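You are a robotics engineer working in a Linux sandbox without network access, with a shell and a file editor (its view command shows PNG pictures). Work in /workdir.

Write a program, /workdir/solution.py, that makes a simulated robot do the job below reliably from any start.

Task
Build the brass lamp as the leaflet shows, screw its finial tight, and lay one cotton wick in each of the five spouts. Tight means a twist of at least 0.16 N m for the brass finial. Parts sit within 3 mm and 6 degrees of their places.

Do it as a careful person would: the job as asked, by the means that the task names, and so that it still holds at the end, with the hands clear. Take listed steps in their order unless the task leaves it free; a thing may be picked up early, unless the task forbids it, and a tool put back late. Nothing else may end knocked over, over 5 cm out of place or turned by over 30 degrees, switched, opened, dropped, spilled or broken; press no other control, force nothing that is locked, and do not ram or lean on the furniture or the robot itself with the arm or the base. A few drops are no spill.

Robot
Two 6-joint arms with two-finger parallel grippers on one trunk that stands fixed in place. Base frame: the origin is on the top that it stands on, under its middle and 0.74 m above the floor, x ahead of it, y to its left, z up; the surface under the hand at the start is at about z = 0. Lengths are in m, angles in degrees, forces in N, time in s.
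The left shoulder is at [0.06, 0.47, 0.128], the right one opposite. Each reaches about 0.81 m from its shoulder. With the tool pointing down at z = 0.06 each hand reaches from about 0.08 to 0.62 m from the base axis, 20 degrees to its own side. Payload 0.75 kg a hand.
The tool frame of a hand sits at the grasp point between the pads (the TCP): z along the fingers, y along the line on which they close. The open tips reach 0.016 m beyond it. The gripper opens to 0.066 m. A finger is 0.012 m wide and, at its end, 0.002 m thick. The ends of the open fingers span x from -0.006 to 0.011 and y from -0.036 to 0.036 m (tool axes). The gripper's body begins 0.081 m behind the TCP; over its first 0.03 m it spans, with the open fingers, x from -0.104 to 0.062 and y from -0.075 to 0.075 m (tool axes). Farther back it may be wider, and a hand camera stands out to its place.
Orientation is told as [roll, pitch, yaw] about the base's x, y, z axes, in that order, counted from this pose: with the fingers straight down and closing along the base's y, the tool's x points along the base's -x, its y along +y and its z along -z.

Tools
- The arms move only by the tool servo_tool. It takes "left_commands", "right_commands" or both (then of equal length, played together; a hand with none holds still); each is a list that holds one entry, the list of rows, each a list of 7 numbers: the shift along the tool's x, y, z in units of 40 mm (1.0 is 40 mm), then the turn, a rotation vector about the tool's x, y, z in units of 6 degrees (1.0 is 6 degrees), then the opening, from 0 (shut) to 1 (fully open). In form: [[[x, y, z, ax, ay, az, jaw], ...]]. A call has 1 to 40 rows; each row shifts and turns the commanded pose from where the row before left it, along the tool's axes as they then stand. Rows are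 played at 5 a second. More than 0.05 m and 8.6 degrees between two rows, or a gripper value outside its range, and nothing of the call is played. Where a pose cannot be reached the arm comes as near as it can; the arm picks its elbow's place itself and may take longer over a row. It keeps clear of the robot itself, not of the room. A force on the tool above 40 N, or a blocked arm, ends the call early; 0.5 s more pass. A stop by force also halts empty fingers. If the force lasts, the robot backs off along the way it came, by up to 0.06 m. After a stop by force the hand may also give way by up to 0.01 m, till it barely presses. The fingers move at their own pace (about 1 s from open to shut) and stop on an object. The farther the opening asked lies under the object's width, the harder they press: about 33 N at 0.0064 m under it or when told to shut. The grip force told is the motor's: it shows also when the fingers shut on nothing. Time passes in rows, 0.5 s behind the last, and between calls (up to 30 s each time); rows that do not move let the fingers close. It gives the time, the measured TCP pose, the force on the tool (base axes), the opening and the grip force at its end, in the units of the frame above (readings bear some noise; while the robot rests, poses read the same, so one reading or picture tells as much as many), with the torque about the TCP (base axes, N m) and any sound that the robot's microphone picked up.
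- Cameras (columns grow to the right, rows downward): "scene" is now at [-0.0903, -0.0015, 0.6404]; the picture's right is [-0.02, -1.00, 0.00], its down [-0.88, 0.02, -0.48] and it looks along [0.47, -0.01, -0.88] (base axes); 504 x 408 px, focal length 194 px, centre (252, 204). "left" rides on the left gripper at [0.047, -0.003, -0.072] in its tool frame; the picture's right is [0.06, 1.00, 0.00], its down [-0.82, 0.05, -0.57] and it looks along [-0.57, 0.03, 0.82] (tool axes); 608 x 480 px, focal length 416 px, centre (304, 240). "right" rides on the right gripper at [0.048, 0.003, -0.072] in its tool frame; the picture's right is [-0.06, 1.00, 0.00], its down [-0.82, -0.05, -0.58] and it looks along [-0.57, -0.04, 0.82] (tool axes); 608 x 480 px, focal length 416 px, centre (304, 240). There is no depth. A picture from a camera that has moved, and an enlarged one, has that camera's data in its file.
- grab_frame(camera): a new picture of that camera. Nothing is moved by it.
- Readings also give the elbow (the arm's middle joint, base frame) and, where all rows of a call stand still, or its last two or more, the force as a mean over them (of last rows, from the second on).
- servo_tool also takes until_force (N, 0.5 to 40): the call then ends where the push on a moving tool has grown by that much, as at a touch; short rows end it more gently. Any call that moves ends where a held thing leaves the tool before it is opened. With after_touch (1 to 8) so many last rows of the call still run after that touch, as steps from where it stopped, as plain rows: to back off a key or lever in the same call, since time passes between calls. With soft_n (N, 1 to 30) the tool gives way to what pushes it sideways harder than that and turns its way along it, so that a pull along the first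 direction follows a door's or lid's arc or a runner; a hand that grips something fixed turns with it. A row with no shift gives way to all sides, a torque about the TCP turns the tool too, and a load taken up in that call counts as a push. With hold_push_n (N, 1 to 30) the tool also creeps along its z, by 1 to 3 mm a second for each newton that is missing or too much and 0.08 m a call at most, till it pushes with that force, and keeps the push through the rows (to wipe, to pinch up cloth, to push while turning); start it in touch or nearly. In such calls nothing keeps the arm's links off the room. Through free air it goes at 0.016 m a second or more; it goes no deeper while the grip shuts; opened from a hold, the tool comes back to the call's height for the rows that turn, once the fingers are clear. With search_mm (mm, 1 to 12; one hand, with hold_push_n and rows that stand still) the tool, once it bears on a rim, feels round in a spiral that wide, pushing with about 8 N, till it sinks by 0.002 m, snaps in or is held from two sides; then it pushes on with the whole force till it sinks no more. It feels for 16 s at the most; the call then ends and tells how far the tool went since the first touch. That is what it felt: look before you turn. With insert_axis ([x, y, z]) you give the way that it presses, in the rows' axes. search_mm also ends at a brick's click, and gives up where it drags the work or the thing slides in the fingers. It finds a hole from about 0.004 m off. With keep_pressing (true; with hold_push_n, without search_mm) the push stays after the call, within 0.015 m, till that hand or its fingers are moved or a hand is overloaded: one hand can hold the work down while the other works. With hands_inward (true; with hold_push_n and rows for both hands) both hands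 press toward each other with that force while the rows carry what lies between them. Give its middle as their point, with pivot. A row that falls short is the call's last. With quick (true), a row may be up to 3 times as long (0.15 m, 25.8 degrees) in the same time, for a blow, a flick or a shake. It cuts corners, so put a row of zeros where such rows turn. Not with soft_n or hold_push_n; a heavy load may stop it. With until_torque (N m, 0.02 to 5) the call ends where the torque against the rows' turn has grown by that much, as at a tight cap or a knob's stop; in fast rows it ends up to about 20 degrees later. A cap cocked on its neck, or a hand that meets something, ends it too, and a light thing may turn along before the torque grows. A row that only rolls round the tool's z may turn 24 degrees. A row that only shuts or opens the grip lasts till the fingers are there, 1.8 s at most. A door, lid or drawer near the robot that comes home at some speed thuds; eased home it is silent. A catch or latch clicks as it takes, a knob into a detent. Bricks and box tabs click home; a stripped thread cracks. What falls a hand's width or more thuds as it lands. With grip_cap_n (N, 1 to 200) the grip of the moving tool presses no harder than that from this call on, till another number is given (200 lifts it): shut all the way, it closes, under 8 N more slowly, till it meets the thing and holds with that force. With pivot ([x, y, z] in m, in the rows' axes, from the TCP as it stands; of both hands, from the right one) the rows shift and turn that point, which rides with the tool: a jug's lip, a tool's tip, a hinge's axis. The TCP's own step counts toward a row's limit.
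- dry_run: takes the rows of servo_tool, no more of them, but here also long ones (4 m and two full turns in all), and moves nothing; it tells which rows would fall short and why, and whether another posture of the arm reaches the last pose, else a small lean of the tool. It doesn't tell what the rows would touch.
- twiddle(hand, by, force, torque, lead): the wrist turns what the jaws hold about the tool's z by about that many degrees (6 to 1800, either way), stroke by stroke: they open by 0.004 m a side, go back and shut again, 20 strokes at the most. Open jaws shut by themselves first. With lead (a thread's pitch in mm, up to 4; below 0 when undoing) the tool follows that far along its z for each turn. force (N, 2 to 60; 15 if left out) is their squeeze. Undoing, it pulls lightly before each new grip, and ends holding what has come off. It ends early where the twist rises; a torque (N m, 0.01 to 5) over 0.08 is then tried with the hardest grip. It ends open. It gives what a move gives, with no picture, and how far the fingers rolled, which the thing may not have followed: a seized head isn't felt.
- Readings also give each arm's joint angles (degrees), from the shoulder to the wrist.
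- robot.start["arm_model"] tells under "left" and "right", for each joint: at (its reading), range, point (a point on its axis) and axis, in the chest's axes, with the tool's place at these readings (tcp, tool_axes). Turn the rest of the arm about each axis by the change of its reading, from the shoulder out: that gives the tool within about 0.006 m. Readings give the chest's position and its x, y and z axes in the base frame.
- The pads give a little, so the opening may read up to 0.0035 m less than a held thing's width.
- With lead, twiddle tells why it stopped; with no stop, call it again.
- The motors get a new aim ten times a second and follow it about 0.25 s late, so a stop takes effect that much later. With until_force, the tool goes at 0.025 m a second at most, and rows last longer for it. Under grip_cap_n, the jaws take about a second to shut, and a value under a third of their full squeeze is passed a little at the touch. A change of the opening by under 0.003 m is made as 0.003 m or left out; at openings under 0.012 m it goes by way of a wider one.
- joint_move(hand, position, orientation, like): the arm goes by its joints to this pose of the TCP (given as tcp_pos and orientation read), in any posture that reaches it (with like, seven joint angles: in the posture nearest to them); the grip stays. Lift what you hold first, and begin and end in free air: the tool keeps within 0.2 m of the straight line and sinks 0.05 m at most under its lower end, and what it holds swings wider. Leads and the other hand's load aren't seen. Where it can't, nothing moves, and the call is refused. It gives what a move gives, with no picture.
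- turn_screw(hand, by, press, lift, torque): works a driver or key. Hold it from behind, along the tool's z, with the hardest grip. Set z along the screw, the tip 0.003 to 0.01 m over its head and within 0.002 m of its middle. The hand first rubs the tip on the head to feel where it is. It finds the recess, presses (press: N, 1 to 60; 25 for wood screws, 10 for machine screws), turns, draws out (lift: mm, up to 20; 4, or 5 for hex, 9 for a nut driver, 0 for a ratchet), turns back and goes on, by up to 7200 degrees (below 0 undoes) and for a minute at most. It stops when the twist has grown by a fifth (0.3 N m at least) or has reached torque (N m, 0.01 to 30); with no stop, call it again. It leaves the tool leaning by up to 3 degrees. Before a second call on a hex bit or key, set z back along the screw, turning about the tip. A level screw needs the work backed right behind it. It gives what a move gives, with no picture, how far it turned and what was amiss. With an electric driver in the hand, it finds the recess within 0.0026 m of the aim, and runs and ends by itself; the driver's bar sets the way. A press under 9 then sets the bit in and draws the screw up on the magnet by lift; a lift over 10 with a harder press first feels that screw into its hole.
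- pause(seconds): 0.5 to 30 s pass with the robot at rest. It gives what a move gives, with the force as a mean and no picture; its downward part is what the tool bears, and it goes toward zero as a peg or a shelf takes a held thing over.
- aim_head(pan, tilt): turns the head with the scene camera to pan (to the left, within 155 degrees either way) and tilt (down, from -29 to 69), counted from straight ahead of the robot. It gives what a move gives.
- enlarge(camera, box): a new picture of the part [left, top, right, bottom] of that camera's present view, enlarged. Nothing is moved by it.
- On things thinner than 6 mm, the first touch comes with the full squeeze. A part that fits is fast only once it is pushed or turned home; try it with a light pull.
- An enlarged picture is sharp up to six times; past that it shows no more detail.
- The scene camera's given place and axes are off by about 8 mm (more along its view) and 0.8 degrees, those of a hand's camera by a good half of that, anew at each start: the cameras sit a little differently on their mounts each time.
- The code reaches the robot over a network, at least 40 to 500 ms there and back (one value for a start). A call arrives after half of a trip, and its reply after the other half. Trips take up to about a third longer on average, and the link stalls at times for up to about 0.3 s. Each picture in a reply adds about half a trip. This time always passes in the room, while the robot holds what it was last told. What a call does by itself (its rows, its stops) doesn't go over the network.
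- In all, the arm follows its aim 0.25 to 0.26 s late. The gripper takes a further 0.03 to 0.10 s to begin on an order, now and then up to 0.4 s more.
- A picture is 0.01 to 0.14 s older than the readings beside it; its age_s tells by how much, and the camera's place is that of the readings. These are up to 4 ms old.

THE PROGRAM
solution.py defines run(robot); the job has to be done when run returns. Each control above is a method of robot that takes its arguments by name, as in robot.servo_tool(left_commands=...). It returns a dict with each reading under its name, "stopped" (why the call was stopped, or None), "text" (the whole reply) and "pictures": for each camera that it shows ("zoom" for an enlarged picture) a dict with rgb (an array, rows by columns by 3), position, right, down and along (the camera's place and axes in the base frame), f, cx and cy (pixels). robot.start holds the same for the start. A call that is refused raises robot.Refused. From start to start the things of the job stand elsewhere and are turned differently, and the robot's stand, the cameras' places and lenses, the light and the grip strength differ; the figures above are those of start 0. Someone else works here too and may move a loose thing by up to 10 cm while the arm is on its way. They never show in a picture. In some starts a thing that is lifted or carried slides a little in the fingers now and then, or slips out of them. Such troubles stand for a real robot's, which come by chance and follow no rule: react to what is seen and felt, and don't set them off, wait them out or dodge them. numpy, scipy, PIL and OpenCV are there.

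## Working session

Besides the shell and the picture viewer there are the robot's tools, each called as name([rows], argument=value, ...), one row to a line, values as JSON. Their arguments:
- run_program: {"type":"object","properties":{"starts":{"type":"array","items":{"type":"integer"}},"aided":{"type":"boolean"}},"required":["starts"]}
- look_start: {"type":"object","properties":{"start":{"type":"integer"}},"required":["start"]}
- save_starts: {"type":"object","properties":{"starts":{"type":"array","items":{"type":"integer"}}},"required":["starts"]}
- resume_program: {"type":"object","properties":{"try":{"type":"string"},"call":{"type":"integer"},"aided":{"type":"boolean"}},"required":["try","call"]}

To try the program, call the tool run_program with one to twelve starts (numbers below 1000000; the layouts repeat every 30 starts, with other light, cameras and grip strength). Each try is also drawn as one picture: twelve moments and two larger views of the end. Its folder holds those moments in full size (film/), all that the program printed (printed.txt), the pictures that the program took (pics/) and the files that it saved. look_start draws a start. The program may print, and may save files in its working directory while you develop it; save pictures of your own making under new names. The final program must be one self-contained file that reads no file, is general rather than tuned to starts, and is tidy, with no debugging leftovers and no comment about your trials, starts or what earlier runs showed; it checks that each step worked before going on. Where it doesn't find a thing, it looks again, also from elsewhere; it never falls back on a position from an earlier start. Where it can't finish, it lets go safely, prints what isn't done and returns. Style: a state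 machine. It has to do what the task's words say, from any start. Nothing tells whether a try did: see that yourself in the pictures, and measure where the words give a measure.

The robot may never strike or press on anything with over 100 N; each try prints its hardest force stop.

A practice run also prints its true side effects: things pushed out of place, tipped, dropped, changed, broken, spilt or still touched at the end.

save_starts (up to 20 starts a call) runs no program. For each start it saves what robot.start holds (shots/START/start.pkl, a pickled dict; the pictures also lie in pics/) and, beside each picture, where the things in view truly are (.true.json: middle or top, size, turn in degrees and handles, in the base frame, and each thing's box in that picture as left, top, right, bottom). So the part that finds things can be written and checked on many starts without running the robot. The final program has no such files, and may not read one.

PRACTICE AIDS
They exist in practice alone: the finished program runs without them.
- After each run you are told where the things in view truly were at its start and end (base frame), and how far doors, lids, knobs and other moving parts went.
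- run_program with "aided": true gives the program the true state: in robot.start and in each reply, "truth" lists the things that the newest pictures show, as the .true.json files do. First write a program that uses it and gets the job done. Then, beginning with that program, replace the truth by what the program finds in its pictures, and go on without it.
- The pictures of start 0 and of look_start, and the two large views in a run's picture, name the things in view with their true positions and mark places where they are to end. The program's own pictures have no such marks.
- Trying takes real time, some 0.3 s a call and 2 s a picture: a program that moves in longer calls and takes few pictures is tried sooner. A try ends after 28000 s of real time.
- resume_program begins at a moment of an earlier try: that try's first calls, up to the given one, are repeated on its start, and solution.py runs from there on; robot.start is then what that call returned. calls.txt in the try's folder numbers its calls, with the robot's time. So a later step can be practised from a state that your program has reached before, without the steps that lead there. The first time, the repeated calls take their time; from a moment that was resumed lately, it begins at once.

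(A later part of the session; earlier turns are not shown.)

```bash
cd /workdir; ls; ls src dev runs; wc -l src/*; cat src/a_base.py src/b_picture.py
```

```text
dev
lay.py
lay.txt
pics
runs
shots
solution.py
src
start0
dev:
cal2_0_left.pkl
cal2_0_right.pkl
cal2_11_left.pkl
cal2_11_right.pkl
cal2_13_left.pkl
cal2_13_right.pkl
cal_007_start0_left.pkl
cal_007_start0_right.pkl
cal_007_start11_left.pkl
cal_007_start11_right.pkl
cal_007_start13_left.pkl
cal_007_start13_right.pkl
ex1.py
ex2.py
ex3.py
ex_base.py
fing.py
fitk.py
kin.py
mont.py
pnp.py
pnp_007_start0.pkl
pnp_007_start11.pkl
pnp_007_start13.pkl
prof.py
t1.py
t2.py
t3.py
t4.py
t5.py
t6.py

runs:
002_start1
004_start0
005_start0
006_start0
007_start0
007_start11
007_start13
008_start11

src:
a_base.py
b_picture.py
c_arm.py
  135 src/a_base.py
  219 src/b_picture.py
  239 src/c_arm.py
  593 total
"""Builds the brass lamp: stem pieces, oil dish, sleeve, finial and five wicks.

The work board defines the frame in which everything is planned. Each arm calibrates
itself against the board's edges and its own fingers, parts are located by fitting their
outlines to pictures, and a state machine (class Job) runs and checks the leaflet's steps.
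Lengths are in metres and angles in radians unless a name says otherwise.
"""
import math
from dataclasses import dataclass

import cv2
import numpy as np
from scipy import ndimage
from scipy.optimize import least_squares

MM = 0.001
DEG = math.pi / 180
X, Y, UP = np.eye(3)


class Setback(Exception):
    """A step did not work out; the state machine looks again and retries."""


# ---------------------------------------------------------------------------- geometry

def norm(v):
    return np.linalg.norm(v, axis=-1)


def unit(v):
    v = np.asarray(v, float)
    return v / np.maximum(norm(v), 1e-12)[..., None]


def flat(v):
    return np.asarray(v, float) * [1, 1, 0]


def wrap(angle):
    return (angle + math.pi) % (2 * math.pi) - math.pi


def heading(angle):
    return np.stack([np.cos(angle), np.sin(angle), np.zeros_like(angle, float)], -1)


def angle_between(a, b):
    return np.arccos(np.clip(np.sum(unit(a) * unit(b), -1), -1, 1))


def rotation(vector):
    """Rotation matrices for rotation vectors."""
    vector = np.asarray(vector, float)
    angle = norm(vector)[..., None, None]
    k = np.cross(np.eye(3), unit(vector)[..., None, :])
    return np.eye(3) + np.sin(angle) * k + (1 - np.cos(angle)) * k @ k


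def turn(axis, angle):
    return rotation(np.multiply.outer(angle, axis))


def rotation_vector(R):
    """Inverse of rotation(), for angles short of a half turn."""
    skew = np.stack([R[..., 2, 1] - R[..., 1, 2], R[..., 0, 2] - R[..., 2, 0],
                     R[..., 1, 0] - R[..., 0, 1]], -1) / 2
    cosine = (np.trace(R, axis1=-2, axis2=-1) - 1) / 2
    return unit(skew) * np.arctan2(norm(skew), cosine)[..., None]


def swing(a, b):
    """The shortest rotation that takes direction a to direction b."""
    axis = np.cross(a, b)
    if norm(axis) < 1e-9:
        axis = np.cross(a, X if abs(a[0]) < 0.9 else Y)
    return rotation(unit(axis) * angle_between(a, b))


@dataclass
class Pose:
    """A position and an orientation, or stacks of them."""
    p: np.ndarray
    R: np.ndarray

    def __matmul__(self, other):
        return Pose(self.p + (self.R @ other.p[..., None])[..., 0], self.R @ other.R)

    def __getitem__(self, index):
        return Pose(self.p[index], self.R[index])

    @property
    def axis(self):
        return self.R[..., 2]

    def inverse(self):
        back = np.swapaxes(self.R, -1, -2)
        return Pose(-(back @ self.p[..., None])[..., 0], back)

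    def apply(self, points):
        return points @ np.swapaxes(self.R, -1, -2) + self.p[..., None, :]

    def at(self, point):
        return self.p + self.R @ np.asarray(point, float)

    def shifted(self, shift):
        return Pose(self.p + shift, self.R)

    def nudged(self, twist):
        """Shifted by twist[:3] and turned about its own origin by twist[3:]."""
        return Pose(self.p + twist[:3], rotation(twist[3:]) @ self.R)

    def minus(self, other):
        """The twist that nudges other onto this pose."""
        spin = rotation_vector(self.R @ np.swapaxes(other.R, -1, -2))
        return np.concatenate([self.p - other.p, spin], -1)

    @staticmethod
    def upright(point, yaw=0.0):
        return Pose(np.asarray(point, float), turn(UP, yaw))

    @staticmethod
    def along(point, axis):
        return Pose(np.asarray(point, float), swing(UP, unit(axis)))


ORIGIN = Pose(np.zeros(3), np.eye(3))
FINGERS_DOWN = np.diag([-1.0, 1.0, -1.0])


def tool_axes(yaw, tilt=0.0):
    """Fingers down, then swung by tilt to point toward the heading yaw."""
    return turn(UP, yaw) @ turn(Y, -np.asarray(tilt)) @ FINGERS_DOWN


# ---------------------------------------------------------------------------- pictures

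def ramp(value, low, high):
    return np.clip((value - low) / (high - low), 0, 1)


def redness(rgb):
    return np.log((rgb[..., 0] + 6) / (rgb[..., 1] + 6))


def yellowness(rgb):
    return np.log((rgb[..., 1] + 6) / (rgb[..., 2] + 6))


def is_brass(rgb):
    return ramp(yellowness(rgb), 0.3, 0.5)


def is_board(rgb):
    return ramp(redness(rgb), 0.26, 0.38) * ramp(yellowness(rgb), 0.45, 0.33)


def is_pale(rgb):
    return (ramp(rgb[..., 1], 45, 70) * ramp(redness(rgb), 0.3, 0.2)
            * ramp(yellowness(rgb), 0.5, 0.38))


def board_edge(inner, outer):
    return is_board(inner) * is_pale(outer)


def finger_edge(inner, outer):
    inner, outer = inner.max(-1), outer.max(-1)
    return ramp(inner, 75, 55) * ramp(outer - inner, 15, 35)


def brass_edge(inner, outer):
    return (0.1 + 0.9 * is_brass(inner)) * (1 - 0.85 * is_brass(outer))


def hole_edge(inner, outer):
    return ramp(outer[..., 1] / (inner[..., 1] + 4), 1.2, 1.8) * ramp(yellowness(outer), 0.1, 0.3)


class Picture:
    """An image with its lens data and the camera's pose (axes: right, down, along)."""

    def __init__(self, data):
        self.rgb = cv2.GaussianBlur(np.asarray(data["rgb"], np.float32), (0, 0), 0.7)
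        self.size = np.array(self.rgb.shape[1::-1])
        self.f = data["f"]
        self.centre = np.array([data["cx"], data["cy"]]) - 0.5
        u, _, v = np.linalg.svd(np.column_stack([data["right"], data["down"], data["along"]]))
        self.told = Pose(np.array(data["position"], float), u @ v)
        self.pose = self.told

    def local(self, points):
        return (points - self.pose.p) @ self.pose.R

    def project(self, points):
        c = self.local(points)
        return self.centre + self.f * c[..., :2] / np.maximum(c[..., 2:], 1e-3)

    def ray(self, pixels):
        xy = (np.asarray(pixels, float) - self.centre) / self.f
        return unit(np.concatenate([xy, np.ones_like(xy[..., :1])], -1)) @ self.pose.R.T

    def on_level(self, pixels, z):
        """Where the rays through these pixels meet the height z."""
        ray = self.ray(pixels)
        return self.pose.p + ray * (z - self.pose.p[2]) / np.minimum(ray[..., 2:], -1e-3)

    def shows(self, points, margin=3):
        pixels = self.project(points)
        return np.all((pixels > margin) & (pixels < self.size - 1 - margin), -1)

    def scale(self, point):
        """Pixels per metre at that point."""
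        return self.f / max(self.local(point)[2], 0.01)

    def sample(self, pixels):
        grid = np.asarray(pixels, np.float32)
        grid = grid.reshape(len(grid), -1, 2)
        colours = cv2.remap(self.rgb, grid[..., 0], grid[..., 1], cv2.INTER_LINEAR,
                            borderMode=cv2.BORDER_REPLICATE)
        return colours.reshape(np.shape(pixels)[:-1] + (3,))

    def across(self, points, normals):
        """Image directions across an outline, and pixels gained that way per metre moved."""
        c = self.local(points)
        direction = unit((normals @ self.pose.R)[:, :2])
        lean = -np.sum(direction * c[:, :2], -1, keepdims=True) / c[:, 2:]
        return direction, self.f / c[:, 2:] * np.hstack([direction, lean]) @ self.pose.R.T

    def edges(self, points, normals, judge, reach):
        """Offsets (pixels, outward) of the best colour step near each outline point."""
        steps = np.arange(-math.ceil(reach) - 3, math.ceil(reach) + 3.1, 0.5)
        direction, _ = self.across(points, normals)
        pixels = self.project(points)[:, None] + direction[:, None] * steps[:, None]
        strip = self.sample(pixels)
        logs = np.log(strip + 12)
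        score = (np.minimum(norm(logs[:, 8:-4] - logs[:, 4:-8]), 1.5)
                 * judge(strip[:, 1:-11], strip[:, 11:-1])
                 * np.all((pixels[:, 6:-6] > 3) & (pixels[:, 6:-6] < self.size - 4), -1))
        best = np.argmax(score * (1 - 0.4 * (steps[6:-6] / (reach + 1)) ** 2), 1)
        rows = np.arange(len(points))[:, None]
        window = best[:, None] + np.arange(1, 12)
        colours = strip[rows, window]
        slope = np.sum(np.diff(colours, axis=1) * unit(colours[:, 8] - colours[:, 2])[:, None], -1)
        slope = np.maximum(slope - 0.35 * slope.max(1, keepdims=True), 1e-6)
        offset = np.sum(slope * (steps[window[:, :-1]] + 0.25), 1) / slope.sum(1)
        return offset, ramp(score[rows[:, 0], best], 0.06, 0.25)


def sight_normals(eye, points, tangents, outward):
    """Outward normals of the planes through the eye and each piece of an edge."""
    normals = unit(np.cross(points - eye, tangents))
    return normals * np.sign(np.sum(normals * outward, -1, keepdims=True) + 1e-12)


@dataclass
class Fit:
    """A fitted pose, with the information that the pictures gave and how well they agree."""
    pose: Pose
    information: np.ndarray
    pull: np.ndarray
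    support: float
    count: int


def fit_outline(outline, pictures, pose, prior, reaches, anchor=None, trust=40):
    """Moves a model until its outline lies on the pictures' edges.

    outline(picture, pose) yields (points, normals, judge) groups. prior is a 6x6
    information matrix that ties the pose to anchor. reaches are the search widths, in
    pixels, of the successive rounds. A group counts as at most trust independent points.
    """
    anchor = anchor or pose
    for reach in reaches:
        slopes, offsets, weights, found = [np.zeros((0, 6))], [[]], [[]], [[]]
        for picture in pictures:
            for points, normals, judge in outline(picture, pose):
                seen = picture.shows(points)
                if seen.any():
                    points, normals = points[seen], normals[seen]
                    offset, strength = picture.edges(points, normals, judge, reach)
                    gain = picture.across(points, normals)[1]
                    slopes.append(np.hstack([gain, np.cross(points - pose.p, gain)]))
                    offsets.append(offset)
                    weights.append(strength * min(1, trust / len(points)) / 0.7 ** 2)
                    found.append(strength)
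        slopes, offsets, weights, found = map(np.concatenate, (slopes, offsets, weights, found))
        drift, step = anchor.minus(pose), np.zeros(6)
        for width in np.geomspace(reach, max(0.8, reach / 5), 5):
            agreed = weights / (1 + ((offsets - slopes @ step) / width) ** 2) ** 2
            information = slopes.T @ (agreed[:, None] * slopes)
            step = np.linalg.solve(information + prior,
                                   slopes.T @ (agreed * offsets) + prior @ drift)
        pose = pose.nudged(step)
    misses = offsets - slopes @ step
    close = found * ramp(np.abs(misses), 2.2, 1.0)
    return Fit(pose, information, slopes.T @ (agreed * misses),
               float(close.sum() / max(len(close), 1)), len(close))


def spread(shift, tilt):
    """A prior with these standard deviations of position and orientation."""
    return np.diag(np.concatenate([np.ones(3) / shift, np.ones(3) / tilt]) ** 2)


# ---------------------------------------------------------------------------- the board

BOARD_HALF = np.array([0.14, 0.29])
BOARD_TOP = 0.012


def board_outline(picture, board):
    eye = board.inverse().at(picture.pose.p)
    for side in (X, -X, Y, -Y):
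        along = np.cross(UP, side)
        depth, length = abs(side[:2] @ BOARD_HALF), abs(along[:2] @ BOARD_HALF)
        height = 0.5 * MM if eye @ side > depth else BOARD_TOP - 0.5 * MM
        points = (side * depth + UP * height
                  + np.outer(np.arange(-length + 0.01, length - 0.005, 0.006), along))
        normals = sight_normals(eye, points, along, side)
        yield board.apply(points), normals @ board.R.T, board_edge


def find_board(picture):
    """The board's pose from the largest red area, or None."""
    red = ndimage.binary_opening(is_board(picture.rgb) > 0.5)
    rows, columns = np.nonzero(red)
    points = picture.on_level(np.column_stack([columns, rows]), BOARD_TOP)
    red[rows, columns] = norm(points - [0.3, 0, 0]) < 0.55
    labels, count = ndimage.label(red)
    if count == 0:
        return None
    rows, columns = np.nonzero(labels == np.argmax(np.bincount(labels.ravel())[1:]) + 1)
    points = picture.on_level(np.column_stack([columns, rows]), BOARD_TOP)[:, :2]
    middle, sides, angle = cv2.minAreaRect(points.astype(np.float32))
    if np.abs(np.sort(sides) - 2 * BOARD_HALF).max() > 0.06:
        return None
    angle = angle * DEG + (math.pi / 2 if sides[0] > sides[1] else 0)
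    return Pose.upright([*middle, 0], wrap(2 * angle) / 2)


def sight_board(picture, board, doubt, reaches):
    """Fits the board in a picture; doubt is that of the camera's place and direction."""
    about_camera = Pose(picture.pose.p, np.eye(3))
    offset = about_camera.inverse() @ board
    return fit_outline(lambda picture, pose: board_outline(picture, pose @ offset), [picture],
                       about_camera, spread(*doubt), reaches, trust=12)


def corrected_camera(picture, fit):
    """The camera pose at which the fitted model would be where it truly is."""
    return Pose(picture.pose.p, np.eye(3)) @ fit.pose.inverse() @ picture.pose
```

```bash
cd /workdir; cat src/c_arm.py; cat dev/t6.py
```

```text
# ---------------------------------------------------------------------------- the arms

FULL_OPENING = 0.066
# Corners of a finger as the hand camera sees it, in tool axes with y from the pad outward.
FINGER = np.array([[15.9, 17.6, -20], [8.4, 0.9, 17.3], [7.5, 0.1, 15.9], [-1.3, 0.1, 16],
                   [-13.7, 3.5, -20]]) * MM


class Linkage:
    """An arm's nominal kinematics. Joints: waist, shoulder, elbow, forearm, wrist, hand."""

    def __init__(self, model, chest):
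        joints = [0, 1, 3, 4, 5, 6]
        at = np.radians(model["at"])[joints]
        points = np.array(model["point"])[joints] + chest
        axes = np.array(model["axis"])[joints]
        self.shoulder, elbow, wrist = points[1], points[2], points[4]
        self.lengths = norm(np.diff([self.shoulder, elbow, wrist, model["tcp"] + chest], axis=0))
        self.signs = np.sign([axes[0] @ UP, 1, 1, axes[3] @ (wrist - elbow), 1,
                              axes[5] @ model["tool_axes"][2]])
        upper = elbow - self.shoulder
        self.crank = math.atan2(upper @ heading(at[0] * self.signs[0]), upper[2]) - at[1]
        self.limits = np.sort(np.radians(model["range"])[joints] * self.signs[:, None], 1)

    def chain(self, q):
        """The elbow, the wrist, the tool's pose and the forearm's and wrist's axes."""
        waist = turn(UP, q[..., 0])
        elbow = self.shoulder + self.lengths[0] * (waist @ turn(Y, q[..., 1] + self.crank))[..., 2]
        forearm = waist @ turn(Y, q[..., 1] + q[..., 2]) @ turn(UP, q[..., 3])
        wrist = elbow + self.lengths[1] * forearm[..., 2]
        R = forearm @ turn(Y, q[..., 4]) @ turn(UP, q[..., 5])
        return elbow, wrist, Pose(wrist + self.lengths[2] * R[..., 2], R), forearm

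    def forward(self, q):
        return self.chain(q)[2]

    def inverse(self, pose):
        """Joint angles with the elbow up; not a number where the pose is out of reach."""
        a, b, c = self.lengths
        reach = pose.p - c * pose.axis - self.shoulder
        waist = np.arctan2(reach[..., 1], reach[..., 0])
        span = norm(reach)
        lean = np.arctan2(norm(reach[..., :2]), reach[..., 2])
        with np.errstate(invalid="ignore"):
            upper = lean - np.arccos((a * a + span * span - b * b) / (2 * a * span))
            fore = lean + np.arccos((b * b + span * span - a * a) / (2 * b * span))
        R = turn(Y, -fore) @ turn(UP, -waist) @ pose.R
        shoulder = upper - self.crank
        return np.stack([waist, shoulder, fore - shoulder, np.arctan2(R[..., 1, 2], R[..., 0, 2]),
                         np.arccos(np.clip(R[..., 2, 2], -1, 1)),
                         np.arctan2(R[..., 2, 1], -R[..., 2, 0])], -1)

    def weight_torques(self, q, load):
        """The torque of the links' weight and a load (kg) about each joint."""
        elbow, wrist, tool, forearm = self.chain(q)
        lumps = ((elbow, 0.8), (wrist, 0.95), (tool.p, 0.33 + load))
        side = heading(q[..., 0] + math.pi / 2)
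        joints = ((self.shoulder, side), (elbow, side), (wrist, forearm[..., 2]),
                  (wrist, forearm[..., 1]))
        torques = np.zeros(np.shape(q))
        for joint, (point, axis) in enumerate(joints, 1):
            for place, mass in lumps:
                if joint == 1 or place is not elbow:
                    torques[..., joint] += np.sum(np.cross(place - point, -9.8 * mass * UP) * axis, -1)
        return torques


class Calibration:
    """Joint offsets and the true places of an arm's base and camera, from sightings."""
    DOUBT = np.concatenate([np.array([1.0, 0.5, 0.5, 2.5, 2.0, 1.2]) * DEG,
                            [0.012, 0.012, 0.0015], np.array([0.35, 0.35, 1.0]) * DEG,
                            [0.005, 0.004, 0.005], np.array([0.5, 0.5, 0.7]) * DEG])

    def __init__(self, linkage, mount):
        self.linkage, self.told_mount = linkage, mount
        self.sightings, self.finger_sightings = [], []
        self.set(np.zeros(18))

    def set(self, values):
        self.values, self.offsets = values, values[:6]
        pivot = Pose(self.linkage.shoulder, np.eye(3))
        self.base = pivot.nudged(values[6:12]) @ pivot.inverse()
        self.mount = self.told_mount.nudged(values[12:])

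    def tool(self, q):
        return self.base @ self.linkage.forward(q + self.offsets)

    def joints(self, pose):
        return self.linkage.inverse(self.base.inverse() @ pose) - self.offsets

    def camera(self, q):
        return self.tool(q) @ self.mount

    @staticmethod
    def sighting(picture, fit):
        """The camera pose that a fit found, and weights for departures from it."""
        values, vectors = np.linalg.eigh(fit.information + np.eye(6))
        root = np.sqrt(np.maximum(values, 1))
        pose = corrected_camera(picture, fit)
        return pose.p, pose.R, root[:, None] * vectors.T, vectors.T @ fit.pull / root

    def add_board(self, q, picture, fit):
        self.sightings.append((q, *self.sighting(picture, fit)))

    def add_fingers(self, picture, fit):
        self.finger_sightings.append(self.sighting(picture, fit))

    def solve(self):
        """Refits the values; returns each board sighting's misfit in standard deviations."""
        boards = [np.array(column) for column in zip(*self.sightings)]
        fingers = [np.array(column) for column in zip(*self.finger_sightings)]

        def misfit(camera, p, R, weights, pull):
            return (weights @ camera.minus(Pose(p, R))[..., None])[..., 0] + pull

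        def residuals(scaled):
            self.set(scaled * self.DOUBT)
            parts = [scaled]
            if fingers:
                parts.append(misfit(self.mount, *fingers).ravel() / math.sqrt(len(fingers[0])))
            if boards:
                parts.append(misfit(self.camera(boards[0]), *boards[1:]).ravel())
            return np.concatenate(parts)

        result = least_squares(residuals, self.values / self.DOUBT, loss="soft_l1", f_scale=2,
                               max_nfev=25, ftol=1e-4)
        self.set(result.x * self.DOUBT)
        return norm(misfit(self.camera(boards[0]), *boards[1:])) if boards else np.zeros(0)


def finger_outline(picture, tool, width):
    eye = tool.inverse().at(picture.pose.p)
    for side in (-1, 1):
        corners = (FINGER + [0, width / 2, 0]) * [1, side, 1]
        for a, b, outward in ((0, 1, X + side * Y), (2, 3, UP - side * Y), (3, 4, -X - side * Y)):
            along = corners[b] - corners[a]
            points = corners[a] + np.outer(np.linspace(0.12, 0.88, 6 if a == 2 else 14), along)
            yield tool.apply(points), sight_normals(eye, points, along, outward) @ tool.R.T, finger_edge


class Arm:
    """One arm, driven joint by joint so that sag and friction can be allowed for.

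    A joint rests anywhere in a band about its command. The band's two ends are predicted
    from the weight on the joint and corrected by where the joint is found to stop.
    """
    SAG = np.array([0, 0.24, 0.2, 0, 0, 0]) * DEG
    DRAG = np.array([0, 0.22, 0.2, 0, 0, 0]) * DEG
    STICK = np.array([0.15, 0.2, 0.15, 0.05, 0.3, 0.1]) * DEG

    def __init__(self, robot, name):
        self.robot, self.name = robot, name
        start = robot.start
        self.linkage = Linkage(start["arm_model"][name], np.array(start["chest position"]))
        self.side = np.sign(self.linkage.shoulder[1])
        self.load, self.learnt = 0.0, np.zeros((2, 6))
        self.read(start)
        self.jaw = self.width
        self.resync()
        self.calibration = Calibration(
            self.linkage, self.told.inverse() @ Picture(start["pictures"][name]).told)

    def read(self, reply):
        roll, pitch, yaw = np.radians(reply[self.name + "_orientation"])
        self.told = Pose(np.array(reply[self.name + "_tcp_pos"], float),
                         turn(UP, yaw) @ turn(Y, pitch) @ turn(X, roll) @ FINGERS_DOWN)
        self.q = self.linkage.inverse(self.told)
        self.width = reply[self.name + "_width"]
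        self.reply = reply

    @property
    def pose(self):
        return self.calibration.tool(self.q)

    def joints(self, pose):
        return self.calibration.joints(pose)

    def band(self, q):
        """Joint angle minus command for a joint that last moved up, and down."""
        torque = self.linkage.weight_torques(q, self.load)
        friction = self.STICK + self.DRAG * np.abs(torque)
        return (self.SAG * torque - friction + self.learnt[0],
                self.SAG * torque + friction + self.learnt[1])

    def resync(self):
        """Guesses the command after a call that has changed it in its own way."""
        self.command = self.q - np.mean(self.band(self.q), 0)

    def commands_for(self, path, take_up=1.0):
        """Joint commands that lead the joints from where they are along this path."""
        low, high = self.band(path)
        lag, before, commands = self.q - self.command, self.q, []
        for q, up, down in zip(path, low, high):
            moving = ramp(np.abs(q - before), 0.01 * DEG, 0.04 * DEG)
            lag = lag + take_up * moving * (np.where(q > before, up, down) - lag)
            commands.append(q - lag)
            before = q
        return np.array(commands)

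    def rows_for(self, commands):
        """servo_tool rows for these commands, and the command after each row."""
        commands = np.vstack([self.command, commands])
        while True:
            poses = self.linkage.forward(commands)
            steps = poses[:-1].inverse() @ poses[1:]
            spins = rotation_vector(steps.R)
            long = np.nonzero((norm(steps.p) > 0.049) | (norm(spins) > 8.5 * DEG))[0]
            if len(long) == 0:
                break
            commands = np.insert(commands, long + 1, (commands[long] + commands[long + 1]) / 2, 0)
        jaw = np.full((len(spins), 1), np.clip(self.jaw / FULL_OPENING, 0, 1))
        return np.hstack([steps.p / 0.04, spins / (6 * DEG), jaw]), commands[1:]

    def learn(self, before, path):
        """Notes where in the band the joints that just moved have come to rest."""
        recent = path[-1] - np.vstack([before, path])[max(0, len(path) - 3)]
        moved = ((np.abs(self.q - before) > 0.15 * DEG) & (np.abs(recent) > 0.1 * DEG)
                 & (np.sign(recent) == np.sign(self.q - before)))
        for end, edge in enumerate(self.band(self.q)):
            miss = np.clip(self.q - self.command - edge, -1.5 * DEG, 1.5 * DEG)
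            self.learnt[end] += 0.7 * miss * (moved & ((recent < 0) == end))

    def timed(self, waypoints, speed=0.04):
        """One set of joint angles per row along the waypoints, easing in and out."""
        corners = np.vstack([self.q, waypoints])
        shares = np.linspace(0, 1, 9)[1:, None, None]
        dense = corners[:-1] + shares * np.diff(corners, axis=0)
        dense = np.vstack([self.q, dense.swapaxes(0, 1).reshape(-1, 6)])
        poses = self.linkage.forward(dense)
        steps = poses[1:].minus(poses[:-1])
        rows = np.maximum(norm(steps[:, :3]) / speed, norm(steps[:, 3:]) / (7 * DEG))
        rows = np.maximum(rows, np.abs(np.diff(dense, axis=0)).max(1) / (10 * DEG))
        done = np.concatenate([[0], np.cumsum(rows + 1e-9)])
        count = math.ceil(done[-1] + (1.2 if speed * done[-1] > 0.012 else 0))
        pace = np.minimum(np.minimum(np.arange(count) + 0.7, count - np.arange(count) - 0.55), 1.4)
        marks = np.cumsum(pace) / pace.sum() * done[-1]
        return np.column_stack([np.interp(marks, done, column) for column in dense.T])


import pickle,sys
exec(''.join(open(f'/workdir/src/{n}.py').read() for n in('a_base','b_picture','c_arm')))
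np.set_printoptions(precision=2,suppress=True,linewidth=200)
class Rb: pass
rng=np.random.default_rng(0)
import time
for run in ['007_start0','007_start11','007_start13']:
    L=pickle.load(open(f'../runs/{run}/log.pkl','rb')); rb=Rb(); rb.start=pickle.load(open(f'../shots/{run[9:]}/start.pkl','rb'))
    foot=[t for t in L[-1]['start']['truth'] if 'foot' in t['name']][0]['centre']; board=Pose.upright([foot[0]-0.025,foot[1],0])
    pic=Picture(L[0]['pic']); b=find_board(pic); print('board',(b.p-board.p)*1000,np.degrees(rotation_vector(b.R)))
    for h in('left','right'):
        arm=Arm(rb,h); C=arm.calibration
        print(h,np.degrees(arm.q)*arm.linkage.signs,arm.linkage.lengths*1000,np.degrees(arm.linkage.crank))
        t0=time.time()
        for l in [l for l in L[:-1] if l['cam']==h and l['tag']=='cal']:
            pic=Picture(l['pic']); q=arm.linkage.inverse(pic.told@C.told_mount.inverse()); n=len(C.sightings)
            if len(C.finger_sightings)<4:
                pic.pose=C.mount; ab=Pose(pic.pose.p,np.eye(3))
                f=fit_outline(lambda p,pose:finger_outline(p,pose@ab.inverse(),l['state'][h+'_width']),[pic],ab,spread(0.006,0.8*DEG),(40,20,8,4,3) if n==0 else (8,4,3),trust=4)
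                C.add_fingers(pic,f); C.solve()
            pic.pose=C.camera(q)
            f=sight_board(pic,board,(0.012,3*DEG) if n<3 else (0.004,1*DEG),(60,25,8,4,3) if n<3 else (15,6,3))
            C.add_board(q,pic,f); m=C.solve()
            if n in(0,2,4,25): print('  ',n,'sup %.2f'%f.support,f.count,np.degrees(C.values[:6]),C.values[6:9]*1000,C.values[12:15]*1000,np.degrees(C.values[15:]))
        print('  misfit',np.round(m,1),time.time()-t0)
        pickle.dump(C.values,open(f'cal2_{run[9:]}_{h}.pkl','wb'))
```

```bash
cd /workdir; cat dev/kin.py dev/ex_base.py dev/mont.py dev/prof.py
```

```text
import numpy as np, math, time, pickle
from scipy.spatial.transform import Rotation as Rot
R0 = np.diag([-1.0, 1.0, -1.0])
def unit(v):
    v = np.asarray(v, float); return v / np.linalg.norm(v)
def rotv(v): return Rot.from_rotvec(np.asarray(v, float)).as_matrix()
def rvec(R): return Rot.from_matrix(R).as_rotvec()
def from_rpy(rpy): return Rot.from_euler("xyz", rpy, degrees=True).as_matrix() @ R0
def to_rpy(R): return Rot.from_matrix(R @ R0).as_euler("xyz", degrees=True)
def tool(yaw, tilt=0.0, roll=0.0):
    """tilt>0: fingers point toward heading yaw (camera side down)."""
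    return Rot.from_euler("ZYX", [yaw, -tilt, roll], degrees=True).as_matrix() @ R0
J=[0,1,3,4,5,6]
class Kin:
    def __init__(s, m, chest):
        s.at=np.radians(m["at"])[J]; s.rng=np.radians(m["range"])[J]
        s.pt=(np.array(m["point"])+chest)[J]; s.ax=np.array([unit(m["axis"][j]) for j in J])
        s.tcp=np.array(m["tcp"])+chest
        u,_,v=np.linalg.svd(np.array(m["tool_axes"]).T); s.R=u@v
    def fk(s,q,full=False):
        R=np.eye(3); t=np.zeros(3); P=[];A=[]
        for j in range(6):
            P.append(R@s.pt[j]+t); A.append(R@s.ax[j])
            Q=rotv(s.ax[j]*(q[j]-s.at[j])); t=t+R@(s.pt[j]-Q@s.pt[j]); R=R@Q
        p=R@s.tcp+t
        if full:
            P=np.array(P);A=np.array(A)
            return p,R@s.R,np.vstack([np.cross(A,p-P).T,A.T]),P
        return p,R@s.R
    def ik(s,p,R,q,n=40):
        q=np.array(q,float)
        for _ in range(n):
            a,B,Jm,_=s.fk(q,True); e=np.r_[p-a,0.2*rvec(R@B.T)]
            if np.linalg.norm(e)<1e-6: break
            Jm[3:]*=0.2
            d=np.linalg.solve(Jm.T@Jm+1e-5*np.eye(6),Jm.T@e); q+=d*min(1,0.4/np.abs(d).max())
        return q,np.linalg.norm(e)
    def margin(s,q): return np.degrees(np.minimum(q-s.rng[:,0],s.rng[:,1]-q).min())
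class Ex:
    def __init__(s, robot):
        s.robot=robot; s.r=robot.start; s.jaw={h:robot.start[h+"_width"]/0.066 for h in ("left","right")}; s.log=[]; s.n=0
    def pose(s,h): return np.array(s.r[h+"_tcp_pos"]), from_rpy(s.r[h+"_orientation"])
    def q(s,h): return np.radians(s.r[h+"_joint angles"])[J]
    def rows(s,h,p1,R1,step=0.04,turn=8.0,n=None,p0=None,Ra=None):
        if p0 is None: p0,Ra=s.pose(h)
        w=rvec(Ra.T@R1)
        n=n or max(1,math.ceil(np.linalg.norm(p1-p0)/step),math.ceil(np.degrees(np.linalg.norm(w))/turn))
        out=[]
        for i in range(n):
            Ri=Ra@rotv(w*i/n)
            out.append([*(Ri.T@(p1-p0)/n/0.04),*(np.degrees(w)/n/6),min(1,s.jaw[h])])
        return [[float(x) for x in r] for r in out]
    def play(s,h,rows,**kw):
        for i in range(0,len(rows),40):
            s.r=s.robot.servo_tool(**{h+"_commands":[rows[i:i+40]]},**kw)
            if s.r["stopped"]: print("stopped",s.r["stopped"]); break
        return s.r
    def go(s,h,p,R,fine=1,**kw):
        p=np.array(p,float)
        s.play(h,s.rows(h,p,R),**kw)
        for _ in range(fine):
            s.play(h,s.rows(h,p,R))
        a,B=s.pose(h)
        if np.linalg.norm(a-p)>0.025: print("go",h,"err",np.round((a-p)*1000,1),np.round(np.degrees(rvec(B@R.T)),1),s.r[h+"_joint angles"])
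    def grip(s,h,w,**kw):
        s.jaw[h]=w/0.066
        return s.play(h,[[0,0,0,0,0,0,s.jaw[h]]],**kw)
    def keep(s,tag,cam,r,pic):
        s.log.append(dict(tag=tag,cam=cam,pic=pic,truth=r.get("truth"),state={k:v for k,v in s.r.items() if k not in("pictures","truth","text","arm_model")}))
        return pic
    def snap(s,cam,tag=""):
        r=s.robot.grab_frame(camera=cam); return s.keep(tag,cam,r,r["pictures"][cam])
    def zoom(s,cam,box,tag=""):
        r=s.robot.enlarge(camera=cam,box=[int(b) for b in box]); return s.keep(tag,cam,r,r["pictures"]["zoom"])
    def zoom_at(s,cam,pic,P,half,tag=""):
        d=np.array(P)-pic["position"]; z=d@pic["along"]
        u=pic["cx"]+pic["f"]*(d@pic["right"])/z; v=pic["cy"]+pic["f"]*(d@pic["down"])/z
        H,W=pic["rgb"].shape[:2]; h=min(pic["f"]*half/z,H/2); w=h*W/H
        u=np.clip(u,w,W-w); v=np.clip(v,h,H-h)
        return s.zoom(cam,[u-w,v-h,u+w,v+h],tag)
    def look(s,h,P,d,yaw,elev,fine=1,via=None):
        R=tool(yaw,55.2-elev); along=R@unit([-0.57,0,0.82])
        p=np.array(P)-d*along-R@np.array([0.047,0,-0.072])
        if via is not None:
            a,B=s.pose(h)
            if a[2]<via-0.005: s.go(h,[a[0],a[1],via],B,0)
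            s.go(h,[p[0],p[1],max(via,p[2])],R,0)
        s.go(h,p,R,fine)
    def truth(s,name,r=None):
        return [t for t in (r or s.robot.start)["truth"] if name in t["name"]]
    def save(s): pickle.dump(s.log,open("log.pkl","wb"))
import sys,pickle
from PIL import Image, ImageDraw
def mont(ims,out,cols=3,scale=1.0,labels=None):
    ims=[Image.fromarray(i) if not isinstance(i,Image.Image) else i for i in ims]
    w=int(max(i.size[0] for i in ims)*scale); h=int(max(i.size[1] for i in ims)*scale)
    W=Image.new('RGB',(w*min(cols,len(ims)),h*((len(ims)+cols-1)//cols)))
    for k,i in enumerate(ims):
        i=i.resize((int(i.size[0]*scale),int(i.size[1]*scale)),Image.LANCZOS)
        if labels: ImageDraw.Draw(i).text((3,3),str(labels[k]),fill=(0,255,255))
        W.paste(i,((k%cols)*w,(k//cols)*h))
    W.save(out)
if __name__=="__main__":
    L=pickle.load(open(sys.argv[1],'rb'))
    idx=[int(x) for x in sys.argv[2].split(',')]
    mont([L[i]['pic']['rgb'][::-1,::-1] if L[i]['cam']!='scene' else L[i]['pic']['rgb'] for i in idx],'/workdir/pics/a.png',int(sys.argv[3]),float(sys.argv[4]),[f"{i} {L[i]['tag']}" for i in idx])
from fitk import *
np.set_printoptions(precision=1,suppress=True,linewidth=200)
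L=pickle.load(open('../runs/006_start0/log.pkl','rb')); st,_=pickle.load(open('pnp_007_start0.pkl','rb'))
KK={h:Kin(st['arm_model'][h],np.array([0,0,0.128])) for h in('left','right')}
CAL={h:pickle.load(open(f'cal_007_start0_{h}.pkl','rb')) for h in KK}
def cam(l):
    h=l['cam']; s=l['state']; q=np.radians(s[h+'_joint angles'])[J]; p,R,Jm,P=KK[h].fk(q,True); c0,Rc=camof(l['pic'])
    return pose(dict(q=q,P=P,A=Jm[3:].T,tau=np.zeros(6),c0=c0,Rc=Rc,Rt=from_rpy(s[h+'_orientation'])),CAL[h])
def rectify(l,origin,ex,ez,xr,zr,ppm):
    c,R=cam(l); xs=np.arange(xr[0],xr[1],1/ppm)+0.5/ppm; zs=np.arange(zr[1],zr[0],-1/ppm)-0.5/ppm
    P=origin+xs[None,:,None]*ex/1000+zs[:,None,None]*ez/1000
    u,_=proj(l['pic'],c,R,P.reshape(-1,3)); u=u.reshape(len(zs),len(xs),2).astype(np.float32)
    im=cv2.remap((255*(l['pic']['rgb']/255.)**0.7).astype(np.uint8),u[...,0],u[...,1],cv2.INTER_CUBIC); ov=im.copy()
    step=5 if ppm>3 else 20
    for x in range(-200,200,step):
        k=int((x-xr[0])*ppm); cv2.line(ov,(k,0),(k,im.shape[0]),(0,255,255) if x%(2*step)==0 else (0,120,255),1)
        if x%(2*step)==0: cv2.putText(im,str(x),(k+1,10),0,0.35,(255,255,255)); cv2.putText(ov,str(x),(k+1,10),0,0.35,(255,255,255))
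    for z in range(-200,300,step):
        k=int((zr[1]-z)*ppm); cv2.line(ov,(0,k),(im.shape[1],k),(0,255,255) if z%(2*step)==0 else (0,120,255),1)
        if z%(2*step)==0: cv2.putText(im,str(z),(1,k-1),0,0.35,(255,255,255)); cv2.putText(ov,str(z),(1,k-1),0,0.35,(255,255,255))
    return cv2.addWeighted(im,0.7,ov,0.3,0)
def side(i,name,xr,zr,ppm):
    t=[t for t in st['truth'] if name in t['name']][0]; o=np.array([*t['centre'][:2],0.012]); c,R=cam(L[i]); d=unit((o-c)*[1,1,0])
    return rectify(L[i],o,np.array([d[1],-d[0],0]),np.array([0,0,1.]),xr,zr,ppm)
if __name__=="__main__":
    ims=[side(i,n,(-30,30),(-10,50),8) for i,n in((19,'bell'),(21,'vase'),(23,'flared'),(25,'large'),(29,'bead'),(13,'sleeve'))]
    mont(ims,'../pics/a.png',3,1)
```

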